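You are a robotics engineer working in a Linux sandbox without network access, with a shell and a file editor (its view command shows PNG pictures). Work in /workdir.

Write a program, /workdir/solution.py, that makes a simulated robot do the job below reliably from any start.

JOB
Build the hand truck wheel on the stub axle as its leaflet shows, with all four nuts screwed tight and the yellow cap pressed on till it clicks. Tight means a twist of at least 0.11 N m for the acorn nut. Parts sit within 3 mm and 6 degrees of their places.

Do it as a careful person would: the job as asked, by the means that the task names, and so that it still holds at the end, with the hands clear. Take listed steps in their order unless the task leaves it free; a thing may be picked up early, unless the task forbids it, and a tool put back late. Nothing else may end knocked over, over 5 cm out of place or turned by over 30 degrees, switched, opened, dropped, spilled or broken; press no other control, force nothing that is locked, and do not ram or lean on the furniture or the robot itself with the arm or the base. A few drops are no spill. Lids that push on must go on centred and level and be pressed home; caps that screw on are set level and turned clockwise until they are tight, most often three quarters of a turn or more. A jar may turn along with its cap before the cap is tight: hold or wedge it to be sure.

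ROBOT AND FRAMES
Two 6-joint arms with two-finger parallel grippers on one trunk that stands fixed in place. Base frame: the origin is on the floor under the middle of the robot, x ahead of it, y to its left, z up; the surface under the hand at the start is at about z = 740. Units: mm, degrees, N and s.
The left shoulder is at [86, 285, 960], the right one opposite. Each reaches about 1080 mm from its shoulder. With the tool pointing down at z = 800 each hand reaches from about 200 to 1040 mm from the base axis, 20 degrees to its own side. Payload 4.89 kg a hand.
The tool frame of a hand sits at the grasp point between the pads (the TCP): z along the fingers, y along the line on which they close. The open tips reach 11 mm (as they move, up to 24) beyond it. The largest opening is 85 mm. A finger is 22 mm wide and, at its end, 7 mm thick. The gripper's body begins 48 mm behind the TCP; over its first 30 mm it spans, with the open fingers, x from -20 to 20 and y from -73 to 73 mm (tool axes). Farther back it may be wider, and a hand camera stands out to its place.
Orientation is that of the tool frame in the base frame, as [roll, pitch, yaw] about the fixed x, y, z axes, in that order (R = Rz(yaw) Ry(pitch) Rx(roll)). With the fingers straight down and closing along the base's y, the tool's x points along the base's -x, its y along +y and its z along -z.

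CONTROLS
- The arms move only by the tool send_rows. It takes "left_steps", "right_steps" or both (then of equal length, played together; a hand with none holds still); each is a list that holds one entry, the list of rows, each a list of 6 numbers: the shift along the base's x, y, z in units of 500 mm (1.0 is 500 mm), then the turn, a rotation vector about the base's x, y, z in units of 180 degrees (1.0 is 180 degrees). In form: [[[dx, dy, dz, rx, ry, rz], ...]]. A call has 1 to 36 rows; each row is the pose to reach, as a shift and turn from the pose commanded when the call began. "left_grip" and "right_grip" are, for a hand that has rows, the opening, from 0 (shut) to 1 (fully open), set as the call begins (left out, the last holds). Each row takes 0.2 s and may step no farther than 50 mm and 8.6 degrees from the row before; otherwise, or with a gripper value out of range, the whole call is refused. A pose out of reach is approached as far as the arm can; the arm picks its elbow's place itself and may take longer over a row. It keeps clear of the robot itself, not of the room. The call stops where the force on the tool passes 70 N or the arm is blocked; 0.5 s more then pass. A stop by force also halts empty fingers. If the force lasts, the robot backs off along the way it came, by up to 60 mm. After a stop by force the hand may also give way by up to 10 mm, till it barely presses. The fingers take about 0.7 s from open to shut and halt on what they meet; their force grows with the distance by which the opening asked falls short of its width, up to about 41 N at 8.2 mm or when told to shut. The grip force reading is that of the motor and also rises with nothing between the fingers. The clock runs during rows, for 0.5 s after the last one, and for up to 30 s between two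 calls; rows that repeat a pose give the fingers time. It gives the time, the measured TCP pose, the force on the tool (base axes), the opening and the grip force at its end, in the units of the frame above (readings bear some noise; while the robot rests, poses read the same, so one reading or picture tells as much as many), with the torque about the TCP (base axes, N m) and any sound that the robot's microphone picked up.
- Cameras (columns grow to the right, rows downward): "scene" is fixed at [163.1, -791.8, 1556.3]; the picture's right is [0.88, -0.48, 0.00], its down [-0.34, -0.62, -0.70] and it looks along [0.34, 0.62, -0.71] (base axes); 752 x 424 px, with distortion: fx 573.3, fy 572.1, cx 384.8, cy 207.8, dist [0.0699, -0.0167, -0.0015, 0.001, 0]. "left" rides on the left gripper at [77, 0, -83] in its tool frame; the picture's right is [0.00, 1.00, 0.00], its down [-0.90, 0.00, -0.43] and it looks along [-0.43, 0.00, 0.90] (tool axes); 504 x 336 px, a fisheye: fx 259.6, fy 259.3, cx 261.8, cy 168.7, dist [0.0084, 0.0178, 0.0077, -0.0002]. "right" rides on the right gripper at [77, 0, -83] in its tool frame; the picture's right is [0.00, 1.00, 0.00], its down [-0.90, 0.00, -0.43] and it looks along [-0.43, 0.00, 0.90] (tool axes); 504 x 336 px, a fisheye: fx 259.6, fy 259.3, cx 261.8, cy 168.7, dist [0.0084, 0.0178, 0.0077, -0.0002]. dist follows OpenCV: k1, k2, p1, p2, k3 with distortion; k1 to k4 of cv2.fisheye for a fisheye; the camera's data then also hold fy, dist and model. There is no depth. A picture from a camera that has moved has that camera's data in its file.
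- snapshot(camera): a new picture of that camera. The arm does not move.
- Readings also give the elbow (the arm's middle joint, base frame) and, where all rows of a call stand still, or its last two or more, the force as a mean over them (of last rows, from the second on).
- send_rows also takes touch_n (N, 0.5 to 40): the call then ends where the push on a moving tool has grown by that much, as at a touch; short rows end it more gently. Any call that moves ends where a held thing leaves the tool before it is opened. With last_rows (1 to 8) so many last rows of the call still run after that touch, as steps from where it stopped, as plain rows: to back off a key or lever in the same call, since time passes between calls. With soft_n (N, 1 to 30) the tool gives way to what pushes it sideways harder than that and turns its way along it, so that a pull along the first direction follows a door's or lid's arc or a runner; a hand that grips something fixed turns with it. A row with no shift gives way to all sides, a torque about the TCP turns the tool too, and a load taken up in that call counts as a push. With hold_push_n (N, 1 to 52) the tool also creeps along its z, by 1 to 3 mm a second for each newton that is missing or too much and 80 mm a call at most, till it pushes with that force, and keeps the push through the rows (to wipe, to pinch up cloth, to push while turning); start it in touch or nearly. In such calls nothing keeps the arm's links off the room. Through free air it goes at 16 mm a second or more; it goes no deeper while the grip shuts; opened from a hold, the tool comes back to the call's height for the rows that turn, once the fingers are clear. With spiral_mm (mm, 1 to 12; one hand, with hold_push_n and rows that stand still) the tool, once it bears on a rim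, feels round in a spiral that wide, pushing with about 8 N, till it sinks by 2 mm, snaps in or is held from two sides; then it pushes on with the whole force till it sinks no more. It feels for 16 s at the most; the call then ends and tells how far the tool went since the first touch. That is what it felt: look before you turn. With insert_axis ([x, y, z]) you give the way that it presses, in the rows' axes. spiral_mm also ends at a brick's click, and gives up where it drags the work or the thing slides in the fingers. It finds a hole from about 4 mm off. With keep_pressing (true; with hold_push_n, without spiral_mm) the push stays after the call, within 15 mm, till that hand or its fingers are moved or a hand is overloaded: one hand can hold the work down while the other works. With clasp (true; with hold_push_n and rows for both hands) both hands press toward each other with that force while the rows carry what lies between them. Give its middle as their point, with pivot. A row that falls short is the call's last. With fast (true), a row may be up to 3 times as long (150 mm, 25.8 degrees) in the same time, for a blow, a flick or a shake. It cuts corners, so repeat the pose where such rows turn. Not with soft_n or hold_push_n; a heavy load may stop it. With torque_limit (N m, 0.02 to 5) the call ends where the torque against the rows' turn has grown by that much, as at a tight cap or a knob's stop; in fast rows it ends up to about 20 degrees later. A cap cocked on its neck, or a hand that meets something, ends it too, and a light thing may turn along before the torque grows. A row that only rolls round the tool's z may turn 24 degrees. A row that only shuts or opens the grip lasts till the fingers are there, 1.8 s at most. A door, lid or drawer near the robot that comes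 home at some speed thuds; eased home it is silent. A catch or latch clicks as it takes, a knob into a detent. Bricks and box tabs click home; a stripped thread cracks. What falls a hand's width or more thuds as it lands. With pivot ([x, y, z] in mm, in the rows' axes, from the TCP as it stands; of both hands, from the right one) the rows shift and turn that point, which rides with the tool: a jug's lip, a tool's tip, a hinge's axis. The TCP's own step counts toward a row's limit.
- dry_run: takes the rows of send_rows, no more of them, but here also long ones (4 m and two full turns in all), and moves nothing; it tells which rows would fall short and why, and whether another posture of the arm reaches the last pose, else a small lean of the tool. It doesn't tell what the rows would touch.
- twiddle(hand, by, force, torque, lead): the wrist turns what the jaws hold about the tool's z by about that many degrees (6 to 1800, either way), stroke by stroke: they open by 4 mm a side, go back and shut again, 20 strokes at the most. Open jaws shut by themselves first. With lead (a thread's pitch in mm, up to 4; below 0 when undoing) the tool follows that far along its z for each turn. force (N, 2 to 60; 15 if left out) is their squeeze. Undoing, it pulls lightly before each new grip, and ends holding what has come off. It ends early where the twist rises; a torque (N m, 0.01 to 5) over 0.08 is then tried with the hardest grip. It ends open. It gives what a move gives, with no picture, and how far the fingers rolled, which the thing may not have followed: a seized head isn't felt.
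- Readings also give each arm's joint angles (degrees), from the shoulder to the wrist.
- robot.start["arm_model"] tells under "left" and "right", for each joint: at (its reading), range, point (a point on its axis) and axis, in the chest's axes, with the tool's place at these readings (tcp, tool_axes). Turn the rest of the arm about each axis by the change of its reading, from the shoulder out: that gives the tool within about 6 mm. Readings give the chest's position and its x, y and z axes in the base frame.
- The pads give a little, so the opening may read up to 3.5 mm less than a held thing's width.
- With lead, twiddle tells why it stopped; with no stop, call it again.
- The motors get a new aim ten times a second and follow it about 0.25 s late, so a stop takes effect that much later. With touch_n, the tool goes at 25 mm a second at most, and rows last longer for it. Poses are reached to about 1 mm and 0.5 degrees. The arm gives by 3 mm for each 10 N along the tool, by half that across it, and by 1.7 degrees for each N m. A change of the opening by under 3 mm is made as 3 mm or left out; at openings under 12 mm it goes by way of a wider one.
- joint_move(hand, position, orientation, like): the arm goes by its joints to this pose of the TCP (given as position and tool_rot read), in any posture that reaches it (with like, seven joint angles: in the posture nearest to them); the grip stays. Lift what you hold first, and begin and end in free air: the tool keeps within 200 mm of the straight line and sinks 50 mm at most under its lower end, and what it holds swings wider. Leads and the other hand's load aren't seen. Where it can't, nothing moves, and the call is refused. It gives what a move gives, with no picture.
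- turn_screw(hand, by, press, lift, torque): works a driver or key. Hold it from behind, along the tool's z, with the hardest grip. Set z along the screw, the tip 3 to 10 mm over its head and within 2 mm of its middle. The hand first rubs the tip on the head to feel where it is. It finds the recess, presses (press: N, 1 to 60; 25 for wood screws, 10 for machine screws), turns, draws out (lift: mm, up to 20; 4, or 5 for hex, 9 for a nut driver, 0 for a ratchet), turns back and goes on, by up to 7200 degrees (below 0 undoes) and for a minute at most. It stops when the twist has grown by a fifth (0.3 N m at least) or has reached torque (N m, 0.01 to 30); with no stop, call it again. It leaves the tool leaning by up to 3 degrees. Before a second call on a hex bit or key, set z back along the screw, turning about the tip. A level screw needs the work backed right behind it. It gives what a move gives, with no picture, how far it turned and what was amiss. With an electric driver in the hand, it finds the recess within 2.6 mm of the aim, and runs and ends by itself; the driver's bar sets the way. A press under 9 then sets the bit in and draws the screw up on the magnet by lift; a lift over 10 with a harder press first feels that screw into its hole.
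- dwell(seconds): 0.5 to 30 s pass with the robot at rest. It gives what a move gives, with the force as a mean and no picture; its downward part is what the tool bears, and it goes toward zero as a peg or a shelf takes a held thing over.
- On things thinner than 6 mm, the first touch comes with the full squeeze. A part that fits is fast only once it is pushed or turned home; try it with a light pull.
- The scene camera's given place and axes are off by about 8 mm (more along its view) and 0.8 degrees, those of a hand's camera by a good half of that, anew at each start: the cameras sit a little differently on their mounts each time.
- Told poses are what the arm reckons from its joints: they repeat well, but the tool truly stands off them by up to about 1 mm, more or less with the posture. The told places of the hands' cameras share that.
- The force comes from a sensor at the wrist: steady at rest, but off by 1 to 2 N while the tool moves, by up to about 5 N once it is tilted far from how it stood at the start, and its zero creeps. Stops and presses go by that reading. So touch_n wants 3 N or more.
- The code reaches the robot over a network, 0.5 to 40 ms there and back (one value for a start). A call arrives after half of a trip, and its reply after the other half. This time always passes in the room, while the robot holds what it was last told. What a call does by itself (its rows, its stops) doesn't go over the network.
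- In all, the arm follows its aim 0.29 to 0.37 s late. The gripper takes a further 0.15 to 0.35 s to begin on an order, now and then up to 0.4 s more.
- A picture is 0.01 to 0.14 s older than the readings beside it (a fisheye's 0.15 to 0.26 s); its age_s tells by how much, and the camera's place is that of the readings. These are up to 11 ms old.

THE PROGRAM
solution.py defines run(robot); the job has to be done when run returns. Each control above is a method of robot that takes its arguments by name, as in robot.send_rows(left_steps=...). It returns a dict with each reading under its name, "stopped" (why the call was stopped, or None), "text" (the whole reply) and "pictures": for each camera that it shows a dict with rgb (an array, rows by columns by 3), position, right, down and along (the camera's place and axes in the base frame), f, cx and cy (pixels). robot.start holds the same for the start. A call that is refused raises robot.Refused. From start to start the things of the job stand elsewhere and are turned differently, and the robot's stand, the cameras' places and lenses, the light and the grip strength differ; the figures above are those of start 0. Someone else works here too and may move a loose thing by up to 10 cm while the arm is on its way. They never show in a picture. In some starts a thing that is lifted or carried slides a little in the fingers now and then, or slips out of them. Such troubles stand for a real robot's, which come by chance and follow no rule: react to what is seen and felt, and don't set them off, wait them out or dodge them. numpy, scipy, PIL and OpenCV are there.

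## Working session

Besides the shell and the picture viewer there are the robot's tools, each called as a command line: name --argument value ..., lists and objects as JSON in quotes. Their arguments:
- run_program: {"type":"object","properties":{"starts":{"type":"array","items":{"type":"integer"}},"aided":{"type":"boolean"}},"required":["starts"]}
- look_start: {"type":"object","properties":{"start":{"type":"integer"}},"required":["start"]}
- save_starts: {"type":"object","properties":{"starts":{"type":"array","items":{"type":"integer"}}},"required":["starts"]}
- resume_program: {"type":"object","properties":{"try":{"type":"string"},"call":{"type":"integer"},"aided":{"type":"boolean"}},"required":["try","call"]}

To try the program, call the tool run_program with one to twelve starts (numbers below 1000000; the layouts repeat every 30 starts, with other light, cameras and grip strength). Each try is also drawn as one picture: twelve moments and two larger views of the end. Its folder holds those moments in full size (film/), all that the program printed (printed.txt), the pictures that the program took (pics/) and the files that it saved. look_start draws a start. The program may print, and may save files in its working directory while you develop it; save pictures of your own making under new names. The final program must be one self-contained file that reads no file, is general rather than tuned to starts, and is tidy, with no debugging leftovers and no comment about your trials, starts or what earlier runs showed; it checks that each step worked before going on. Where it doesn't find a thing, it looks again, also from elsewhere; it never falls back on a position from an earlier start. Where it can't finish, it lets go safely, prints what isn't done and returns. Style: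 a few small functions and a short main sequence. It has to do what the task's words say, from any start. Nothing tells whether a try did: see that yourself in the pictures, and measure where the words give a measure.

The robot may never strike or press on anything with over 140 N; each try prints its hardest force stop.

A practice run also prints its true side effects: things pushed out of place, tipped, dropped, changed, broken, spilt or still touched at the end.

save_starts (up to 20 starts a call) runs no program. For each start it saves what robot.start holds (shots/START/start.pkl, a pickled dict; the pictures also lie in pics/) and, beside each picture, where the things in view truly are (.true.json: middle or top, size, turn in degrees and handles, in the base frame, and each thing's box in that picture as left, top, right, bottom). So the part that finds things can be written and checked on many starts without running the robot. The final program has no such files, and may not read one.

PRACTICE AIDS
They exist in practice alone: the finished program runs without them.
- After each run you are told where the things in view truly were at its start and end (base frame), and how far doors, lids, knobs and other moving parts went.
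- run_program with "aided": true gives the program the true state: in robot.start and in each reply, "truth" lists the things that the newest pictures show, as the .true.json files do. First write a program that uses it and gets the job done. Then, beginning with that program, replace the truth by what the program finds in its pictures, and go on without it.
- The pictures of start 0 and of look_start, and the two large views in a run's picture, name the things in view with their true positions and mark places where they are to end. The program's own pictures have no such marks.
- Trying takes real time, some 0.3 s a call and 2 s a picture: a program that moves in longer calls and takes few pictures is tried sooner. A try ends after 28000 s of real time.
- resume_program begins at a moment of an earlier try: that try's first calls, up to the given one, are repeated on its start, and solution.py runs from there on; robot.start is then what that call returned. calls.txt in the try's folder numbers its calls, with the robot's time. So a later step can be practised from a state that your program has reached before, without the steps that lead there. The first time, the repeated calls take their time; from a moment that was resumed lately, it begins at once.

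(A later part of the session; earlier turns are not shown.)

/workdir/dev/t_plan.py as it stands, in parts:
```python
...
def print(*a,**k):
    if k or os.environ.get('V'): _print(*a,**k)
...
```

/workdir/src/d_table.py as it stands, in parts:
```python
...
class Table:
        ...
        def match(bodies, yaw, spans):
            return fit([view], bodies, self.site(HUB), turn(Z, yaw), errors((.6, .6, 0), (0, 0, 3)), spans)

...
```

```bash
cd /workdir; for s in 44 50 51; do echo "== $s"; grep -n -E "^====|EXAMINE|MEASURE|!!!" runs/020_start$s/log.txt | awk '/mount \(Step\(kind=.sleeve/,/mount \(Step\(kind=.tire/' | cut -c1-420 | head -30;  grep -m1 "==== mount" runs/020_start$s/log.txt | cut -c1-700; done
```

```text
== 44
114:==== mount (Step(kind='sleeve', seat=44, entry=98, ledge=79, drive=0.0, stud=None),) call 154 t193 nut[581. 200.]1.00 tire[398. 180.]0.95 rim[ 672. -430.]0.92 nut[562. 432.]0.96 nut[720. 310.]0.95 nut[560. 480.]0.94 collar[356. 184.]0.45 cap[ 832. -270.]1.00 washer[ 732. -242.]0.90 bearing[ 662. -202.]0.63 collar[ 740. -170.]0.21 sleeve[688. 102.]0.88
115:EXAMINE sleeve [687.68 102.19 751.  ] 0.88 for sleeve
118: MEASURE #159 merit 19.8 sharp 1.59 sleeve c[685.49  99.22 752.12] tilt 0.0 yaw 1.7 dir -180 | err [0.49 0.22 0.12] true tilt 0 yaw 147.0
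119: MEASURE #159 merit 21.5 sharp 1.03 cap c[685.39  99.32 753.67] tilt 180.0 yaw 179.7 dir -180 | err [-146.61  369.32    2.67] true tilt 0 yaw -103.0
120:EXAMINE cap [ 831.68 -269.81  751.  ] 1.00 for sleeve
123: MEASURE #164 merit 13.4 sharp 1.23 sleeve c[ 829.56 -268.01  754.72] tilt 87.4 yaw 83.2 dir -35 | err [ 144.56 -367.01    2.72] true tilt 0 yaw 147.0
124: MEASURE #164 merit 17.0 sharp 1.73 cap c[ 832.6  -270.08  751.69] tilt 0.0 yaw 0.4 dir -180 | err [ 0.6  -0.08  0.69] true tilt 0 yaw -103.0
134:!!! no sleeve found
135:EXAMINE sleeve [685.68  98.19 751.  ] 0.90 for sleeve
138: MEASURE #191 merit 19.4 sharp 1.55 sleeve c[685.29  99.04 752.33] tilt 0.0 yaw 3.4 dir -180 | err [0.29 0.04 0.33] true tilt 0 yaw 147.0
139: MEASURE #191 merit 18.7 sharp 0.93 cap c[685.08  95.2  745.11] tilt 180.0 yaw 178.9 dir -180 | err [-146.92  365.2    -5.89] true tilt 0 yaw -103.0
155:==== mount (Step(kind='bearing', seat=68, entry=98, ledge=79, drive=0.0, stud=None),) call 205 t252 tire[398. 180.]0.96 rim[ 670. -430.]0.92 nut[562. 432.]0.97 cap[ 830. -270.]0.95 nut[720. 310.]0.94 nut[560. 478.]0.94 bearing[ 662. -202.]0.76 washer[ 734. -242.]0.74 collar[356. 186.]0.44 nut[584. 204.]0.85 collar[632.  12.]0.21
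156:EXAMINE bearing [ 661.68 -201.81  751.  ] 0.76 for bearing
159: MEASURE #210 merit 34.1 sharp 1.81 bearing c[ 660.82 -202.85  745.3 ] tilt 0.0 yaw -0.5 dir -180 | err [0.82 0.15 0.3 ] true tilt 0 yaw -92.0
175:==== make_room () call 224 t275 tire[398. 180.]0.96 rim[ 670. -430.]0.92 nut[562. 432.]0.97 cap[ 830. -270.]0.95 nut[720. 310.]0.94 nut[560. 478.]0.94 collar[356. 186.]0.44 nut[584. 204.]0.85 collar[632.  12.]0.21 washer[ 732. -246.]0.82
176:==== mount (Step(kind='tire', seat=29, entry=66, ledge=68, drive=0.0, stud=None),) call 224 t275 tire[398. 180.]0.96 rim[ 670. -430.]0.92 nut[562. 432.]0.97 cap[ 830. -270.]0.95 nut[720. 310.]0.94 nut[560. 478.]0.94 collar[356. 186.]0.44 nut[584. 204.]0.85 collar[632.  12.]0.21 washer[ 732. -246.]0.82
==== mount (Step(kind='collar', seat=14, entry=98, ledge=29, drive=0.0, stud=None),) call 62 t58 tire[398. 180.]0.95 hub[ 534. -208.]0.92 rim[ 672. -430.]0.92 nut[562. 432.]0.96 nut[720. 310.]0.95 nut[560. 480.]0.94 nut[578. 122.]0.94 cap[ 832. -272.]0.94 collar[318. -96.]0.91 sleeve[686.  98.]0.89 bearing[ 662. -202.]0.76 washer[ 734. -242.]0.74 washer[ 732. -172.]0.72 bearing[ 740. -102.]0.63 collar[356. 184.]0.45
== 50
114:==== mount (Step(kind='sleeve', seat=44, entry=98, ledge=79, drive=0.0, stud=None),) call 154 t190 nut[ 705. -249.]1.00 tire[593. 173.]0.97 rim[ 607. -531.]0.95 cap[ 871. -367.]0.97 nut[679. 379.]0.95 nut[783. 189.]0.90 nut[771. 331.]0.84 bearing[ 785. -393.]0.69 washer[ 833. -291.]0.90 nut[ 891. -113.]0.53 nut[ 889. -149.]0.42 collar[ 885. -347.]0.29 collar[ 845. -257.]0.23 nut[ 887. -211.]0.19 collar[ 817. -269
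115:EXAMINE sleeve [778.82  59.43 751.  ] 0.84 for sleeve
118: MEASURE #159 merit 21.4 sharp 1.71 sleeve c[777.78  57.75 753.39] tilt 0.0 yaw -0.8 dir -180 | err [-1.22  1.75  1.39] true tilt 0 yaw 159.0
119: MEASURE #159 merit 22.3 sharp 1.07 cap c[777.64  57.99 754.91] tilt 180.0 yaw 179.8 dir -180 | err [-94.36 427.99   3.91] true tilt 0 yaw 151.0
120:EXAMINE cap [ 870.82 -366.57  751.  ] 0.97 for sleeve
123: MEASURE #164 merit 12.3 sharp 0.99 sleeve c[ 869.26 -365.48  753.95] tilt 0.0 yaw -1.4 dir -180 | err [  90.26 -421.48    1.95] true tilt 0 yaw 159.0
124: MEASURE #164 merit 17.6 sharp 1.80 cap c[ 872.09 -368.14  752.68] tilt 0.0 yaw 1.3 dir -180 | err [0.09 1.86 1.68] true tilt 0 yaw 151.0
134:!!! no sleeve found
135:EXAMINE sleeve [778.82  57.43 751.  ] 0.89 for sleeve
138: MEASURE #191 merit 20.7 sharp 1.65 sleeve c[778.2   57.81 753.22] tilt 0.0 yaw 1.0 dir -180 | err [-0.8   1.81  1.22] true tilt 0 yaw 159.0
139: MEASURE #191 merit 20.9 sharp 1.01 cap c[778.15  57.86 754.47] tilt 180.0 yaw 179.3 dir 180 | err [-93.85 427.86   3.47] true tilt 0 yaw 151.0
140:EXAMINE cap [ 870.82 -368.57  751.  ] 0.96 for sleeve
143: MEASURE #196 merit 12.9 sharp 1.03 sleeve c[ 869.44 -371.67  753.77] tilt 0.0 yaw -0.2 dir -180 | err [  90.44 -427.67    1.77] true tilt 0 yaw 159.0
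144: MEASURE #196 merit 17.5 sharp 1.78 cap c[ 871.99 -368.76  752.92] tilt 0.0 yaw -1.3 dir -180 | err [-0.01  1.24  1.92] true tilt 0 yaw 151.0
154:!!! no sleeve found
157:EXAMINE sleeve [756.27  55.21 799.5 ] 0.53 for sleeve
160: MEASURE #228 merit 19.7 sharp 1.75 sleeve c[777.99  58.41 754.46] tilt 0.0 yaw 0.2 dir -180 | err [-1.01  2.41  2.46] true tilt 0 yaw 159.0
161: MEASURE #228 merit 19.5 sharp 1.04 cap c[781.24  57.88 748.49] tilt 180.0 yaw -179.2 dir -180 | err [-90.76 427.88  -2.51] true tilt 0 yaw 151.0
168:!!! the fingers missed the sleeve
169:EXAMINE sleeve [778.72  58.9  752.  ] 0.00 for sleeve
173:EXAMINE sleeve [840.72   2.9  751.  ] 0.80 for sleeve
176: MEASURE #244 merit 21.5 sharp 1.72 sleeve c[835.7    0.86 752.36] tilt 0.0 yaw -1.1 dir -180 | err [-1.3   1.86  0.36] true tilt 0 yaw 159.0
177: MEASURE #244 merit 21.1 sharp 1.01 cap c[835.78   0.86 753.48] tilt 180.0 yaw 180.0 dir -180 | err [-36.22 370.86   2.48] true tilt 0 yaw 151.0
193:==== mount (Step(kind='bearing', seat=68, entry=98, ledge=79, drive=0.0, stud=None),) call 258 t303 nut[ 891. -113.]0.53 nut[ 889. -149.]0.42 nut[ 887. -211.]0.19 nut[ 885. -261.]0.29 tire[593. 175.]0.97 rim[ 607. -531.]0.94 cap[ 871. -367.]0.97 nut[679. 379.]0.96 nut[771. 331.]0.82 washer[ 833. -291.]0.81 bearing[ 785. -395.]0.70 nut[ 703. -247.]0.55 nut[904. 137.]0.66 nut[780. 191.]0.64 collar[ 834. -197.]0.28 
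194:EXAMINE bearing [ 784.82 -394.57  751.  ] 0.70 for bearing
197: MEASURE #263 merit 34.7 sharp 1.85 bearing c[ 783.89 -395.33  745.53] tilt 0.0 yaw -1.0 dir -180 | err [-0.11  0.67  0.53] true tilt 0 yaw -176.0
213:==== make_room () call 277 t327 nut[ 891. -113.]0.53 nut[ 889. -149.]0.42 nut[ 887. -211.]0.19 nut[ 885. -261.]0.29 tire[593. 175.]0.97 rim[ 607. -531.]0.94 nut[679. 379.]0.96 nut[771. 331.]0.82 nut[ 703. -247.]0.55 nut[904. 137.]0.66 nut[780. 191.]0.64 collar[ 834. -197.]0.28 collar[729. -33.]0.29 collar[865. 165.]0.19 cap[ 871. -367.]0.99 washer[ 829. -289.]0.89 collar[ 845. -311.]0.20
214:==== mount (Step(kind='tire', seat=29, entry=66, ledge=68, drive=0.0, stud=None),) call 277 t327 nut[ 891. -113.]0.53 nut[ 889. -149.]0.42 nut[ 887. -211.]0.19 nut[ 885. -261.]0.29 tire[593. 175.]0.97 rim[ 607. -531.]0.94 nut[679. 379.]0.96 nut[771. 331.]0.82 nut[ 703. -247.]0.55 nut[904. 137.]0.66 nut[780. 191.]0.64 collar[ 834. -197.]0.28 collar[729. -33.]0.29 collar[865. 165.]0.19 cap[ 871. -367.]0.99 washer[ 
==== mount (Step(kind='collar', seat=14, entry=98, ledge=29, drive=0.0, stud=None),) call 62 t58 tire[593. 173.]0.97 rim[ 607. -531.]0.95 hub[497. -83.]0.84 collar[779. -73.]0.98 cap[ 871. -367.]0.97 nut[679. 379.]0.95 nut[783. 189.]0.90 nut[731.  57.]0.86 sleeve[779.  57.]0.85 nut[771. 331.]0.84 bearing[ 711. -197.]0.79 washer[ 833. -291.]0.78 bearing[ 785. -393.]0.69 washer[ 833. -227.]0.67
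== 51
114:==== mount (Step(kind='sleeve', seat=44, entry=98, ledge=79, drive=0.0, stud=None),) call 154 t193 tire[658. 260.]0.95 rim[ 626. -328.]0.94 cap[ 810. -426.]0.97 nut[462. 352.]0.93 nut[838. 196.]0.92 nut[810. 268.]0.85 bearing[ 686. -522.]0.83 sleeve[768. -28.]0.78 collar[724. 486.]0.22 collar[832. 514.]0.19 washer[ 830. -244.]0.89 collar[ 840. -218.]0.21 collar[766.  -6.]0.24 nut[506. 124.]0.96
115:EXAMINE sleeve [768.41 -28.38 751.  ] 0.78 for sleeve
118: MEASURE #159 merit 19.9 sharp 1.63 sleeve c[768.36 -28.55 754.36] tilt 0.0 yaw 2.7 dir -180 | err [ 2.36 -0.55  2.36] true tilt 0 yaw 136.0
119: MEASURE #159 merit 20.3 sharp 0.98 cap c[768.35 -28.37 754.24] tilt 180.0 yaw -179.9 dir 180 | err [-42.65 397.63   3.24] true tilt 0 yaw 121.0
120:EXAMINE cap [ 810.41 -426.38  751.  ] 0.97 for sleeve
124: MEASURE #165 merit 11.7 sharp 1.08 sleeve c[ 808.74 -425.2   752.66] tilt 88.1 yaw 142.0 dir -53 | err [  42.74 -397.2     0.66] true tilt 0 yaw 136.0
125: MEASURE #165 merit 16.8 sharp 1.70 cap c[ 812.25 -426.81  751.14] tilt 0.0 yaw 0.5 dir -180 | err [ 1.25 -0.81  0.14] true tilt 0 yaw 121.0
135:!!! no sleeve found
136:EXAMINE sleeve [768.41 -28.38 751.  ] 0.81 for sleeve
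139: MEASURE #192 merit 19.2 sharp 1.57 sleeve c[767.91 -29.03 752.84] tilt 0.0 yaw -0.7 dir -180 | err [ 1.91 -1.03  0.84] true tilt 0 yaw 136.0
140: MEASURE #192 merit 20.6 sharp 0.99 cap c[767.89 -28.82 752.97] tilt 180.0 yaw 179.8 dir -180 | err [-43.11 397.18   1.97] true tilt 0 yaw 121.0
141:EXAMINE cap [ 810.41 -426.38  751.  ] 0.97 for sleeve
145: MEASURE #198 merit 12.3 sharp 0.98 sleeve c[ 809.31 -429.08  754.13] tilt 0.0 yaw 1.8 dir -180 | err [  43.31 -401.08    2.13] true tilt 0 yaw 136.0
146: MEASURE #198 merit 16.9 sharp 1.71 cap c[ 812.07 -426.24  752.44] tilt 0.0 yaw 0.5 dir -180 | err [ 1.07 -0.24  1.44] true tilt 0 yaw 121.0
156:!!! no sleeve found
159:EXAMINE sleeve [716.47  10.98 835.5 ] 0.50 for sleeve
162: MEASURE #230 merit 8.0 sharp 0.76 sleeve c[734.84  -7.65 823.16] tilt 89.3 yaw 134.2 dir -54 | err [-31.16  20.35  71.16] true tilt 0 yaw 136.0
163: MEASURE #230 merit 8.2 sharp 0.85 cap c[726.94  -5.79 826.44] tilt 87.9 yaw 178.0 dir -3 | err [-84.06 420.21  75.44] true tilt 0 yaw 121.0
164:EXAMINE sleeve [768.47 -29.02 751.  ] 0.95 for sleeve
167: MEASURE #235 merit 19.1 sharp 1.56 sleeve c[768.02 -28.79 752.64] tilt 0.0 yaw 1.4 dir -180 | err [ 2.02 -0.79  0.64] true tilt 0 yaw 136.0
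168: MEASURE #235 merit 20.6 sharp 1.00 cap c[768.13 -28.62 752.83] tilt 180.0 yaw -179.7 dir -180 | err [-42.87 397.38   1.83] true tilt 0 yaw 121.0
169:EXAMINE sleeve [696.47 -15.02 835.5 ] 0.21 for sleeve
173:EXAMINE cap [ 810.41 -426.38  751.  ] 0.97 for sleeve
176: MEASURE #246 merit 12.3 sharp 0.98 sleeve c[ 808.81 -426.67  753.05] tilt 0.0 yaw 0.2 dir -180 | err [  42.81 -398.67    1.05] true tilt 0 yaw 136.0
177: MEASURE #246 merit 16.8 sharp 1.71 cap c[ 812.65 -426.21  751.67] tilt 0.0 yaw 0.3 dir -180 | err [ 1.65 -0.21  0.67] true tilt 0 yaw 121.0
179:EXAMINE nut [508.27 124.78 751.  ] 0.96 for sleeve
182:EXAMINE nut [838.41 197.62 751.  ] 0.92 for sleeve
185:EXAMINE nut [462.41 351.62 751.  ] 0.94 for sleeve
189:EXAMINE washer [ 830.41 -244.38  751.  ] 0.82 for sleeve
200:!!! no sleeve found
==== mount (Step(kind='collar', seat=14, entry=98, ledge=29, drive=0.0, stud=None),) call 62 t60 tire[658. 260.]0.95 rim[ 626. -328.]0.94 hub[500.  14.]0.73 collar[ 574. -166.]0.98 cap[ 810. -426.]0.97 nut[670.  92.]0.96 nut[462. 352.]0.93 nut[838. 196.]0.92 nut[810. 268.]0.85 bearing[ 686. -522.]0.83 bearing[ 558. -110.]0.82 washer[ 830. -244.]0.79 sleeve[768. -28.]0.78 washer[ 832. -178.]0.75 collar[724. 486.]0.22 collar[832. 514.]0.19
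```

```bash
cd /workdir; cat > dev/t_twin.py <<'E'
import re,glob,collections,numpy as np
G=collections.defaultdict(list)
for f in glob.glob('runs/0[12][0-9]_*/log.txt'):
    if int(f[5:8])<16: continue
    for l in open(f):
        m=re.match(r' MEASURE #(\d+) merit (\S+) sharp (\S+) (\w+) c\[(.*?)\] tilt (\S+).*?err \[(.*?)\] true tilt (\d+)',l)
        if m: G[f[5:16],int(m[1])].append((m[4],float(m[2]),float(m[3]),float(m[6]),np.linalg.norm(np.array(m[7].split(),float)),int(m[8])))
R=collections.defaultdict(list)
for k,v in G.items():
    good=[x for x in v if x[4]<8]
    if len(v)==2 and len(good)==1:
        g=good[0]; b=[x for x in v if x is not g][0]
        R[g[0]].append((g[1]/b[1],g[2]/b[2],g[1]*g[2]/b[1]/b[2],k))
    for g in good:
        if abs(g[3]-g[5])>8: print('TILT',k,g)
    if not good: print('none',k,[(x[0],x[1],x[2],x[3],round(x[4])) for x in v])
for k,v in R.items():
    a=np.array([x[:3] for x in v]); print(k,len(v),'min merit ratio, sharp ratio, product',a.min(0).round(2),np.median(a,0).round(2))
for kind in ('collar','washer','bearing','hub','sleeve','tire','rim','nut','cap'):
    s=[x[2] for v in G.values() for x in v if x[0]==kind and x[4]<8]; print(kind,len(s),np.percentile(s,[0,5,50]).round(2))
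E
python3 dev/t_twin.py
```

```text
TILT ('020_start43', 122) ('bearing', 42.7, 2.29, 0.0, np.float64(1.0274726273726225), 180)
none ('016_start30', 527) [('washer', 13.6, 1.27, 35.7, 297), ('nut', 12.4, 1.22, 92.6, 302)]
none ('016_start30', 532) [('nut', 10.3, 1.01, 0.0, 261)]
none ('016_start30', 536) [('nut', 10.7, 1.11, 91.2, 245)]
none ('016_start30', 540) [('washer', 16.6, 1.76, 49.7, 247), ('nut', 11.6, 1.14, 0.0, 222)]
none ('016_start30', 544) [('washer', 13.2, 1.25, 34.2, 281), ('nut', 11.6, 1.07, 0.0, 275)]
none ('016_start30', 549) [('nut', 9.9, 1.01, 91.2, 264)]
none ('016_start30', 554) [('washer', 16.2, 1.68, 97.3, 303), ('nut', 12.9, 1.32, 85.5, 299)]
none ('016_start30', 581) [('nut', 10.5, 1.15, 90.5, 232)]
none ('016_start30', 585) [('nut', 10.1, 1.09, 91.1, 230)]
none ('016_start30', 589) [('nut', 11.7, 1.08, 87.1, 218)]
none ('016_start30', 594) [('nut', 11.1, 1.17, 90.0, 224)]
none ('016_start30', 598) [('nut', 11.4, 1.16, 89.5, 220)]
none ('016_start30', 606) [('nut', 11.8, 1.06, 0.0, 219)]
none ('016_start30', 615) [('nut', 11.0, 1.19, 89.9, 249)]
none ('016_start30', 619) [('nut', 10.3, 1.03, 91.2, 259)]
none ('016_start30', 624) [('nut', 10.3, 0.94, 0.0, 218)]
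none ('016_start30', 629) [('nut', 11.2, 1.12, 0.0, 235)]
none ('016_start30', 633) [('nut', 10.6, 1.19, 88.5, 251)]
none ('016_start30', 637) [('washer', 19.4, 2.15, 62.2, 277), ('nut', 11.4, 1.13, 0.0, 246)]
none ('016_start30', 642) [('nut', 11.8, 1.11, 87.1, 264)]
none ('016_start38', 425) [('washer', 11.0, 1.18, 96.1, 374), ('nut', 7.3, 0.7, 94.5, 57)]
TILT ('016_start38', 530) ('nut', 14.1, 1.39, 86.9, np.float64(2.380462140005591), 98)
none ('018_start59', 431) [('nut', 14.7, 1.41, 90.2, 38)]
none ('018_start59', 442) [('nut', 15.4, 1.46, 84.5, 35)]
none ('018_start59', 460) [('nut', 16.7, 1.56, 0.0, 39)]
none ('018_start59', 471) [('nut', 15.1, 1.43, 87.0, 35)]
none ('018_start59', 489) [('washer', 21.0, 1.68, 0.0, 49), ('nut', 15.2, 1.44, 85.7, 36)]
none ('018_start59', 494) [('nut', 12.9, 1.01, 180.0, 48)]
none ('018_start59', 499) [('nut', 13.6, 1.24, 0.0, 54)]
none ('018_start59', 510) [('washer', 15.6, 1.68, 73.4, 60), ('nut', 13.2, 1.22, 0.0, 57)]
none ('018_start59', 699) [('washer', 13.6, 1.19, 0.0, 22), ('nut', 14.5, 1.38, 88.9, 34)]
none ('018_start59', 704) [('nut', 14.6, 1.32, 0.0, 12)]
TILT ('018_start59', 761) ('cap', 16.9, 1.43, 180.0, np.float64(5.913966520026977), 0)
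TILT ('018_start59', 790) ('cap', 11.1, 1.1, 92.2, np.float64(6.729829121159021), 0)
none ('018_start59', 843) [('sleeve', 15.5, 1.26, 0.0, 346), ('cap', 19.8, 2.01, 0.0, 9)]
none ('020_start50', 391) [('nut', 10.6, 1.14, 90.7, 238)]
none ('020_start50', 396) [('nut', 11.8, 1.12, 88.1, 143)]
none ('016_start42', 407) [('nut', 12.5, 1.14, 88.2, 202)]
none ('016_start42', 415) [('nut', 11.8, 1.08, 0.0, 209)]
none ('016_start42', 420) [('washer', 14.0, 1.21, 37.4, 254), ('nut', 13.5, 1.35, 87.8, 226)]
none ('020_start45', 124) [('nut', 5.6, 0.49, 0.0, 167)]
none ('020_start45', 129) [('nut', 5.5, 0.51, 0.0, 198)]
none ('020_start45', 149) [('nut', 5.2, 0.48, 0.0, 96)]
none ('020_start45', 154) [('nut', 5.5, 0.49, 0.0, 209)]
none ('020_start45', 165) [('nut', 5.9, 0.55, 0.0, 80)]
none ('020_start45', 170) [('nut', 5.3, 0.49, 0.0, 193)]
none ('020_start45', 185) [('nut', 5.2, 0.48, 0.0, 159)]
none ('020_start45', 190) [('nut', 5.6, 0.54, 90.0, 156)]
none ('020_start45', 195) [('nut', 4.9, 0.45, 0.0, 144)]
none ('020_start45', 200) [('nut', 5.2, 0.46, 0.0, 154)]
none ('020_start45', 263) [('nut', 5.2, 0.48, 0.0, 136)]
none ('020_start45', 268) [('nut', 5.4, 0.47, 0.0, 149)]
none ('020_start45', 273) [('nut', 5.4, 0.48, 0.0, 340)]
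none ('020_start45', 278) [('nut', 4.7, 0.44, 0.0, 110)]
none ('020_start45', 289) [('nut', 5.1, 0.47, 0.0, 97)]
none ('020_start45', 306) [('nut', 5.5, 0.5, 0.0, 150)]
none ('020_start45', 311) [('nut', 5.1, 0.47, 0.0, 146)]
none ('020_start45', 316) [('nut', 5.4, 0.48, 0.0, 155)]
none ('020_start45', 321) [('nut', 4.8, 0.45, 0.0, 137)]
none ('020_start45', 326) [('nut', 5.1, 0.47, 90.0, 150)]
none ('020_start45', 331) [('nut', 5.1, 0.45, 0.0, 149)]
none ('020_start45', 375) [('nut', 9.3, 0.97, 87.4, 433)]
none ('020_start45', 553) [('washer', 19.1, 1.98, 97.3, 321), ('nut', 12.7, 1.3, 88.0, 302)]
none ('020_start45', 653) [('nut', 5.1, 0.45, 0.0, 181)]
none ('020_start45', 658) [('nut', 5.1, 0.47, 0.0, 271)]
none ('020_start45', 669) [('nut', 4.9, 0.45, 0.0, 203)]
none ('020_start45', 674) [('nut', 5.1, 0.47, 0.0, 246)]
none ('020_start45', 679) [('nut', 5.0, 0.47, 89.8, 244)]
none ('020_start45', 684) [('nut', 6.2, 0.56, 0.0, 239)]
none ('020_start53', 536) [('nut', 12.4, 1.0, 180.0, 214)]
none ('020_start51', 230) [('sleeve', 8.0, 0.76, 89.3, 80), ('cap', 8.2, 0.85, 87.9, 435)]
washer 59 min merit ratio, sharp ratio, product [1.84 1.53 2.88] [2.22 1.85 4.14]
sleeve 39 min merit ratio, sharp ratio, product [0.92 1.51 1.42] [1.14 1.68 2.12]
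hub 25 min merit ratio, sharp ratio, product [1.61 1.28 2.13] [1.76 1.75 2.91]
rim 23 min merit ratio, sharp ratio, product [1.72 1.64 2.83] [1.92 1.85 3.54]
nut 187 min merit ratio, sharp ratio, product [1.1  1.05 1.23] [1.53 1.62 2.43]
cap 48 min merit ratio, sharp ratio, product [1.08 1.2  1.3 ] [1.38 1.66 2.34]
collar 30 [1.46 1.49 1.73]
washer 59 [1.53 1.7  2.03]
bearing 56 [1.61 1.74 2.  ]
hub 25 [1.42 1.46 1.69]
sleeve 39 [1.41 1.54 1.84]
tire 39 [1.37 1.68 2.05]
rim 23 [1.47 1.53 1.79]
nut 285 [1.07 1.14 1.42]
cap 49 [1.1  1.59 1.79]
```

```bash
cd /workdir; for s in 43 50 53 37 47; do echo "== $s"; grep -n -E "!!!" runs/020_start$s/log.txt; done; n=$(grep -n -m1 "missed the cap" runs/020_start43/log.txt | cut -d: -f1); sed -n "$((n-14)),$((n+40))p" runs/020_start43/log.txt | cut -c1-230
```

```text
== 43
72:!!! the bearing slipped out of the fingers
106:!!! the fingers missed the cap
119:!!! the fingers missed the cap
562:!!! the nut slipped out of the fingers
695:!!! The wheel is built.
== 50
134:!!! no sleeve found
154:!!! no sleeve found
168:!!! the fingers missed the sleeve
336:!!! there is no way to grip the nut
343:!!! there is no way to grip the nut
667:!!! The wheel is built.
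== 53
504:!!! the fingers missed the nut
666:!!! The wheel is built.
== 37
162:!!! no bearing found
607:!!! The wheel is built.
== 47
488:!!! no nut found
615:!!! The wheel is built.
  135 t164 r go.travel 6 {'fast': True, 'grip': 85} p[ 565.5 -149.4  867.7] F[ 0.2 -0.3  0.4] Tz-0.02 gap85.1 q[15, 21, 108, 129, 90, 15]   
 FIT is_on #136 moved [-0.01 -0.19  0.26] turned [ 0.04 -1.28 -0.  ] len 730 sharp 1.82 bearing c[ 565.72 -149.56  778.76] tilt 1.3 yaw -0.0 dir 2 | err [0.72 0.44 0.76] true tilt 180 yaw -120.0
==== make_room () call 136 t164 rim[ 440. -571.]0.94 tire[568.  31.]0.90 hub[ 384. -231.]0.87 nut[586. 281.]0.93 nut[688. 353.]0.91 nut[504. 195.]0.88 cap[ 888. -369.]0.88 nut[786. 185.]0.87 bearing[ 750. -575.]0.62 nut[612. 379.]
EXAMINE cap [ 562.05 -296.44  751.  ] 0.72 for cap
  138 t167 r go.travel 8 {'fast': True, 'grip': 85} p[ 562.2 -296.2  825.9] F[ 0.  -0.2  0.9] Tz0.01 gap85.1 q[-1, 19, 119, 138, 90, -1]   
  140 t168 r look_at.spin 4  p[ 561.9 -296.1  826.2] F[-0.2 -0.2  1. ] Tz0.0 gap85.1 q[-1, 19, 119, 139, 90, 89]   
 MEASURE #141 merit 23.4 sharp 1.89 sleeve c[ 555.72 -295.59  752.04] tilt 0.0 yaw 0.3 dir -180 | err [0.72 0.41 0.04] true tilt 0 yaw -88.0
 MEASURE #141 merit 24.6 sharp 1.19 cap c[ 555.79 -295.41  753.64] tilt 180.0 yaw -179.2 dir 180 | err [-334.21   74.59    2.64] true tilt 0 yaw 43.0
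 FIT recognise #141 moved [ 0.52 -0.72  0.  ] turned [-0.   -0.   -0.06] len 664 sharp 1.00 cap c[ 556.31 -296.13  751.  ] tilt 180.0 yaw -179.2 dir 180 | err [-333.69   73.87    0.  ] true tilt 0 yaw 43.0
TAKE cap [ 556.31 -296.13  751.  ] aside=True
  143 t172 r go.travel 7 {'fast': True, 'grip': 49} p[ 552.2 -290.2  792.9] F[-0.3  0.8  0. ] Tz-0.05 gap49.3 q[10, 26, 125, 160, 114, 69]   
  144 t174 r take.lower 7 {'touch_n': 6} p[ 552.9 -289.5  767.5] F[-0.9  0.7  0.4] Tz-0.01 gap49.3 q[11, 30, 125, 164, 113, 69]   
  145 t175 r take.grip 1 {'grip': 0} p[ 552.9 -289.5  767.6] F[-0.6  0.6  0. ] Tz-0.01 gap21.6 q[11, 30, 125, 164, 113, 69]   
  146 t176 r take.grip 1 {'grip': 49} p[ 552.9 -289.5  767.6] F[-0.8  0.5 -0.2] Tz-0.02 gap49.6 q[11, 30, 125, 164, 113, 69]   
!!! the fingers missed the cap
EXAMINE cap [ 556.31 -296.13  751.  ] 0.00 for cap
  148 t178 r go.travel 2  p[ 553.2 -289.4  822.7] F[-0.3  0.5 -0.6] Tz-0.07 gap49.6 q[11, 22, 124, 156, 113, 69]   
  149 t180 r go.travel 6 {'fast': True, 'grip': 85} p[ 556.  -296.3  826.4] F[ 0.  -0.4  0.6] Tz-0.01 gap85.1 q[-1, 18, 120, 139, 90, 44]   
  151 t181 r look_at.spin 4  p[ 556.1 -296.2  826.4] F[ 0.  -0.5  0.1] Tz0.0 gap85.1 q[-1, 19, 120, 138, 90, 134]   
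 MEASURE #152 merit 22.5 sharp 1.81 sleeve c[ 556.75 -295.31  752.7 ] tilt 0.0 yaw -0.9 dir -180 | err [0.75 0.69 0.7 ] true tilt 0 yaw -85.0
 MEASURE #152 merit 23.0 sharp 1.12 cap c[ 556.87 -294.97  754.19] tilt 180.0 yaw 179.3 dir -180 | err [-333.13   75.03    3.19] true tilt 0 yaw 43.0
 FIT recognise #152 moved [-0.76 -1.17  0.  ] turned [ 0.   -0.   -0.02] len 658 sharp 1.00 cap c[ 556.11 -296.15  751.  ] tilt 180.0 yaw 179.3 dir 180 | err [-333.89   73.85    0.  ] true tilt 0 yaw 43.0
TAKE cap [ 556.11 -296.15  751.  ] aside=True
  154 t184 r go.travel 6 {'fast': True, 'grip': 49} p[ 563.1 -292.3  792. ] F[-0.8  0.4 -0.8] Tz0.0 gap49.3 q[4, 32, 101, 110, 101, 156]   
  155 t186 r take.lower 7 {'touch_n': 6} p[ 562.9 -292.3  767.5] F[-0.4  0.2 -0.8] Tz-0.01 gap49.3 q[4, 35, 102, 114, 101, 156]   
  156 t188 r take.grip 1 {'grip': 0} p[ 562.9 -292.3  767.4] F[-0.4  0.3 -0.6] Tz0.0 gap21.1 q[4, 35, 102, 114, 101, 156]   
  157 t189 r take.grip 1 {'grip': 49} p[ 562.9 -292.3  767.4] F[-0.3  0.2 -0.9] Tz-0.01 gap49.3 q[4, 35, 102, 114, 101, 156]   
!!! the fingers missed the cap
EXAMINE cap [ 556.11 -296.15  751.  ] 0.00 for cap
  159 t191 r go.travel 2  p[ 562.5 -292.4  827.1] F[-0.2 -0.1 -1.7] Tz-0.06 gap49.3 q[4, 29, 100, 106, 101, 156]   
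  160 t195 r go.travel 13 {'fast': True, 'grip': 85} p[ 556.4 -296.   826.7] F[-0.1 -0.2  0.3] Tz0.0 gap85.1 q[-1, 18, 120, 138, 90, -1]   
  162 t196 r look_at.spin 4  p[ 556.3 -296.1  826.6] F[-0.1 -0.1  0. ] Tz0.01 gap85.1 q[-1, 18, 120, 139, 90, -92]   
 MEASURE #163 merit 24.8 sharp 2.01 sleeve c[ 556.98 -296.    752.66] tilt 0.0 yaw 2.3 dir -180 | err [ 0.98 -0.    0.66] true tilt 0 yaw -84.0
 MEASURE #163 merit 22.6 sharp 1.11 cap c[ 557.08 -295.92  753.67] tilt 180.0 yaw 179.7 dir -180 | err [-332.92   74.08    2.67] true tilt 0 yaw 43.0
 FIT recognise #163 moved [0.17 0.16 0.  ] turned [0.   0.   0.11] len 531 sharp 1.99 sleeve c[ 557.14 -295.84  752.  ] tilt 0.0 yaw 2.4 dir -180 | err [1.14 0.16 0.  ] true tilt 0 yaw -84.0
==== mount (Step(kind='hub', seat=33, entry=44, ledge=0.0, drive=0.0, stud=None),) call 163 t196 sleeve[ 557. -296.]1.00 rim[ 440. -571.]0.94 tire[568.  31.]0.90 hub[ 384. -231.]0.87 nut[586. 281.]0.93 nut[688. 353.]0.91 nut[504. 
EXAMINE hub [ 383.85 -231.37  751.  ] 0.87 for hub
  165 t198 r go.travel 1  p[ 556.4 -296.1  837.3] F[-0.1 -0.5 -0.1] Tz0.0 gap85.1 q[-1, 17, 120, 137, 90, -91]   
  166 t200 r go.travel 8 {'fast': True, 'grip': 85} p[ 383.7 -231.6  869.4] F[ 0.2 -0.5  0.5] Tz0.0 gap85.1 q[9, -4, 138, 134, 90, -36]   
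  168 t202 r look_at.spin 4  p[ 383.6 -231.6  869.2] F[ 0.3 -0.5  0.9] Tz0.01 gap85.1 q[9, -4, 138, 134, 90, -126]   
 MEASURE #169 merit 42.2 sharp 1.75 hub c[ 383.25 -229.86  766.53] tilt 0.0 yaw 18.3 dir -180 | err [1.25 0.14 0.53] true tilt 0 yaw 17.0
 MEASURE #169 merit 24.9 sharp 1.35 rim c[ 383.3  -229.79  746.32] tilt 180.0 yaw -176.7 dir -180 | err [-54.7  342.21   0.32] true tilt 0 yaw 9.0
 FIT recognise #169 moved [0.   0.01 0.  ] turned [0.   0.   0.01] len 2870 sharp 1.75 hub c[ 383.25 -229.86  766.5 ] tilt 0.0 yaw 18.3 dir -180 | err [1.25 0.14 0.5 ] true tilt 0 yaw 17.0
TAKE hub [ 383.25 -229.86  766.5 ] aside=False
  171 t207 r go.travel 6 {'fast': True, 'grip': 60} p[ 382.1 -230.   823.9] F[-0.2 -0.2  0.4] Tz0.01 gap60.5 q[10, 3, 141, 144, 90, -99]   
  172 t209 r take.lower 7 {'touch_n': 6} p[ 383.5 -229.4  798.8] F[-0.3 -0.5  1.1] Tz0.01 gap60.5 q[10, 8, 142, 150, 90, -99]   
  173 t211 r take.grip 1 {'grip': 0} p[ 383.3 -229.5  798.8] F[-1.1 -0.7  1.1] Tz0.01 gap40.8 q[10, 8, 143, 150, 90, -99]   
  175 t214 r go.travel 13  p[ 566.3 -149.   912.2] F[-0.5 -0.6 -2.2] Tz-0.01 gap40.8 q[15, 18, 105, 123, 90, -75]   
 FIT aim #176 moved [0.48 0.37 0.09] turned [ 0.48 -0.16 -0.64] len 1604 sharp 1.79 hub c[ 566.71 -148.85  879.99] tilt 0.5 yaw 89.5 dir 71 | err [0.71 1.15 0.99] true tilt 0 yaw -1.0
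  177 t215 r mount.aim 1  p[ 566.5 -149.3  911.4] F[-0.6 -0.2 -2.5] Tz0.01 gap40.8 q[15, 18, 105, 122, 90, -76]   
  178 t220 r slip_on.lower 22 {'touch_n': 7} p[ 565.9 -149.   831.7] F[-0.2 -0.5  2.1] Tz0.01 gap40.8 q[15, 25, 109, 134, 90, -76]   
  179 t221 r mount.grip 1 {'grip': 50} p[ 565.8 -149.2  830.6] F[-0.2 -0.4  1. ] Tz0.0 gap50.4 q[15, 25, 109, 134, 90, -76]   
  181 t222 r go.travel 1  p[ 565.7 -149.3  872.6] F[-0.1 -0.2 -0.3] Tz0.0 gap50.4 q[15, 21, 107, 128, 90, -76]   
  182 t224 r go.travel 6 {'fast': True, 'grip': 85} p[ 565.9 -149.2  914.4] F[-0.2 -0.4  0.5] Tz-0.01 gap85.1 q[15, 17, 105, 122, 90, -76]   
 FIT is_on #183 moved [ 0.37  0.25 -0.09] turned [ 0.37 -0.34 -0.33] len 1381 sharp 1.96 hub c[ 566.06 -149.29  799.41] tilt 0.5 yaw -0.3 dir 47 | err [1.06 0.71 0.41] true tilt 0 yaw -1.0
```

```bash
cd /workdir; grep -E "^====|EXAMINE|!!!" runs/020_start45/log.txt | cut -c1-330 | sed -n 1,60p
```

```text
==== mount (Step(kind='collar', seat=14, entry=98, ledge=29, drive=0.0, stud=None),) call 59 t57 rim[ 476. -549.]0.95 tire[590. 135.]0.88 hub[ 380. -315.]0.60 nut[562. 329.]0.93 nut[706. 353.]0.88 collar[ 870. -477.]0.88 cap[ 562. -301.]0.87 sleeve[ 714. -175.]0.86 bearing[ 576. -369.]0.79 nut[370.  21.]0.76 bearing[ 638. -253.]
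EXAMINE collar [ 869.93 -477.2   751.  ] 0.88 for collar
==== mount (Step(kind='washer', seat=30, entry=98, ledge=0.0, drive=0.0, stud=None),) call 80 t92 rim[ 476. -549.]0.95 tire[590. 135.]0.88 hub[ 380. -315.]0.60 nut[562. 329.]0.93 nut[706. 353.]0.88 cap[ 562. -301.]0.87 sleeve[ 714. -175.]0.86 bearing[ 576. -369.]0.79 nut[370.  21.]0.76 bearing[ 638. -253.]0.76 washer[ 734. -391.
EXAMINE washer [ 733.93 -327.2   751.  ] 0.66 for washer
==== mount (Step(kind='bearing', seat=33, entry=98, ledge=0.0, drive=0.0, stud=None),) call 100 t119 rim[ 476. -549.]0.95 tire[590. 135.]0.88 hub[ 380. -315.]0.60 nut[562. 329.]0.93 nut[706. 353.]0.88 cap[ 562. -301.]0.87 sleeve[ 714. -175.]0.86 bearing[ 576. -369.]0.79 nut[370.  21.]0.76 nut[846. 187.]0.63 collar[202. 283.]0.29
EXAMINE bearing [ 635.93 -253.2   751.  ] 0.63 for bearing
==== make_room () call 119 t145 rim[ 476. -549.]0.95 tire[590. 135.]0.88 hub[ 380. -315.]0.60 nut[562. 329.]0.93 nut[706. 353.]0.88 sleeve[ 714. -175.]0.86 nut[370.  21.]0.76 nut[846. 187.]0.63 collar[202. 283.]0.29 nut[ 354. -135.]0.25 nut[336. 243.]0.24 nut[360. -51.]0.22 nut[ 408. -135.]0.22 nut[414.  19.]0.21 nut[318. -39.]0
EXAMINE nut [ 407.93 -135.2   751.  ] 0.22 for nut
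EXAMINE nut [555.93 -63.2  751.  ] 0.19 for nut
EXAMINE cap [ 561.93 -301.2   751.  ] 0.87 for cap
EXAMINE nut [407.93 -75.2  751.  ] 0.26 for nut
EXAMINE nut [557.93 -43.2  751.  ] 0.35 for nut
EXAMINE nut [ 493.93 -291.2   751.  ] 0.26 for nut
EXAMINE nut [407.93 -69.2  751.  ] 0.29 for nut
EXAMINE nut [559.93 -33.2  751.  ] 0.23 for nut
EXAMINE nut [ 403.93 -219.2   751.  ] 0.21 for nut
EXAMINE nut [557.93 -19.2  751.  ] 0.27 for nut
EXAMINE nut [ 405.93 -143.2   751.  ] 0.25 for nut
EXAMINE nut [511.93   0.8  751.  ] 0.29 for nut
EXAMINE nut [ 407.93 -133.2   751.  ] 0.30 for nut
EXAMINE nut [513.93   4.8  751.  ] 0.21 for nut
==== mount (Step(kind='hub', seat=33, entry=44, ledge=0.0, drive=0.0, stud=None),) call 200 t235 rim[ 476. -549.]0.95 tire[590. 135.]0.88 hub[ 380. -315.]0.60 nut[562. 329.]0.93 nut[706. 353.]0.88 sleeve[ 714. -175.]0.86 nut[846. 187.]0.63 collar[202. 283.]0.29 nut[336. 243.]0.24 nut[390. 229.]0.20 washer[ 732. -391.]0.88 collar
EXAMINE hub [ 379.93 -315.2   751.  ] 0.60 for hub
==== mount (Step(kind='sleeve', seat=44, entry=98, ledge=79, drive=0.0, stud=None),) call 220 t264 rim[ 476. -549.]0.95 tire[590. 135.]0.88 nut[562. 329.]0.93 nut[706. 353.]0.88 sleeve[ 714. -175.]0.86 nut[846. 187.]0.63 collar[202. 283.]0.29 nut[336. 243.]0.24 nut[390. 229.]0.20 washer[ 732. -391.]0.88 collar[ 814. -355.]0.43 c
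EXAMINE sleeve [ 713.93 -175.2   751.  ] 0.86 for sleeve
==== mount (Step(kind='bearing', seat=68, entry=98, ledge=79, drive=0.0, stud=None),) call 239 t287 rim[ 476. -549.]0.95 tire[590. 135.]0.88 nut[562. 329.]0.93 nut[706. 353.]0.88 nut[846. 187.]0.63 collar[202. 283.]0.29 nut[336. 243.]0.24 nut[390. 229.]0.20 washer[ 732. -391.]0.88 collar[ 814. -355.]0.43 collar[ 806. -413.]0.19 
EXAMINE bearing [ 575.93 -369.2   751.  ] 0.63 for bearing
==== make_room () call 258 t311 rim[ 476. -549.]0.95 tire[590. 135.]0.88 nut[562. 329.]0.93 nut[706. 353.]0.88 nut[846. 187.]0.63 collar[202. 283.]0.29 nut[336. 243.]0.24 nut[390. 229.]0.20 washer[ 732. -391.]0.88 collar[ 814. -355.]0.43 collar[ 806. -413.]0.19 collar[ 718. -313.]0.45 collar[ 716. -349.]0.38 collar[ 620. -149.]0
EXAMINE nut [ 407.93 -121.2   751.  ] 0.25 for nut
EXAMINE nut [511.93   4.8  751.  ] 0.24 for nut
EXAMINE nut [ 495.93 -297.2   751.  ] 0.19 for nut
EXAMINE nut [ 413.93 -101.2   751.  ] 0.27 for nut
EXAMINE nut [ 575.93 -253.2   751.  ] 0.31 for nut
EXAMINE nut [409.93 -81.2  751.  ] 0.25 for nut
EXAMINE nut [ 491.93 -289.2   751.  ] 0.26 for nut
EXAMINE nut [503.93 -31.2  751.  ] 0.29 for nut
EXAMINE nut [509.93   0.8  751.  ] 0.39 for nut
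EXAMINE nut [ 411.93 -133.2   751.  ] 0.33 for nut
EXAMINE nut [511.93   4.8  751.  ] 0.22 for nut
EXAMINE nut [ 407.93 -123.2   751.  ] 0.25 for nut
EXAMINE nut [511.93   4.8  751.  ] 0.25 for nut
EXAMINE nut [511.93   4.8  751.  ] 0.25 for nut
==== mount (Step(kind='tire', seat=29, entry=66, ledge=68, drive=0.0, stud=None),) call 331 t386 rim[ 476. -549.]0.95 tire[590. 135.]0.88 nut[562. 329.]0.93 nut[706. 353.]0.88 nut[846. 187.]0.63 collar[202. 283.]0.29 nut[336. 243.]0.24 nut[390. 229.]0.20 washer[ 732. -391.]0.88 collar[ 814. -355.]0.43 collar[ 806. -413.]0.19 col
EXAMINE tire [589.93 134.8  751.  ] 0.88 for tire
==== mount (Step(kind='rim', seat=67, entry=85, ledge=0.0, drive=0.0, stud=None),) call 351 t416 rim[ 476. -549.]0.95 nut[562. 329.]0.93 nut[706. 353.]0.88 nut[846. 187.]0.63 collar[202. 283.]0.29 nut[336. 243.]0.24 nut[390. 229.]0.20 washer[ 732. -391.]0.88 collar[ 814. -355.]0.43 collar[ 806. -413.]0.19 collar[ 718. -313.]0.45
EXAMINE rim [ 475.93 -549.2   751.  ] 0.95 for rim
==== mount (Step(kind='nut', seat=69.5, entry=85, ledge=0.0, drive=7.5, stud=0),) call 370 t444 nut[562. 329.]0.93 nut[706. 353.]0.88 nut[846. 187.]0.63 collar[202. 283.]0.29 nut[336. 243.]0.24 nut[390. 229.]0.20 washer[ 732. -391.]0.88 collar[ 814. -355.]0.43 collar[ 806. -413.]0.19 collar[ 718. -313.]0.45 collar[ 716. -349.]0.
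EXAMINE nut [779.93 -99.2  751.  ] 0.49 for nut
EXAMINE nut [845.93 186.8  751.  ] 0.63 for nut
EXAMINE nut [630.85 175.82 750.79] 1.00 for nut
==== mount (Step(kind='nut', seat=69.5, entry=85, ledge=0.0, drive=7.5, stud=2),) call 461 t602 nut[562. 329.]0.93 nut[706. 353.]0.88 collar[202. 283.]0.29 nut[336. 243.]0.24 nut[390. 229.]0.20 washer[ 732. -391.]0.88 collar[ 814. -355.]0.43 collar[ 806. -413.]0.19 collar[ 718. -313.]0.45 collar[ 716. -349.]0.38 collar[ 620. -14
EXAMINE nut [369.93  20.8  751.  ] 0.74 for nut
EXAMINE nut [ 506.03 -349.36  749.5 ] 1.00 for nut
==== mount (Step(kind='nut', seat=69.5, entry=85, ledge=0.0, drive=7.5, stud=1),) call 547 t749 nut[562. 329.]0.93 nut[706. 353.]0.88 collar[202. 283.]0.29 nut[336. 243.]0.24 nut[390. 229.]0.20 washer[ 732. -391.]0.88 collar[ 814. -355.]0.43 collar[ 806. -413.]0.19 collar[ 718. -313.]0.45 collar[ 716. -349.]0.38 collar[ 620. -14
EXAMINE nut [785.93  68.8  751.  ] 0.61 for nut
EXAMINE nut [705.93 352.8  751.  ] 0.88 for nut
EXAMINE nut [630.75 175.79 751.3 ] 1.00 for nut
==== mount (Step(kind='nut', seat=69.5, entry=85, ledge=0.0, drive=7.5, stud=3),) call 647 t923 washer[806.  61.]1.00 nut[562. 329.]0.93 collar[202. 283.]0.29 nut[336. 243.]0.24 nut[390. 229.]0.20 washer[ 732. -391.]0.88 collar[ 814. -355.]0.43 collar[ 806. -413.]0.19 collar[ 718. -313.]0.45 collar[ 716. -349.]0.38 collar[ 620. 
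EXAMINE nut [ 402.03 -289.36  751.  ] 0.39 for nut
EXAMINE nut [ 308.03 -307.36  751.  ] 0.28 for nut
```

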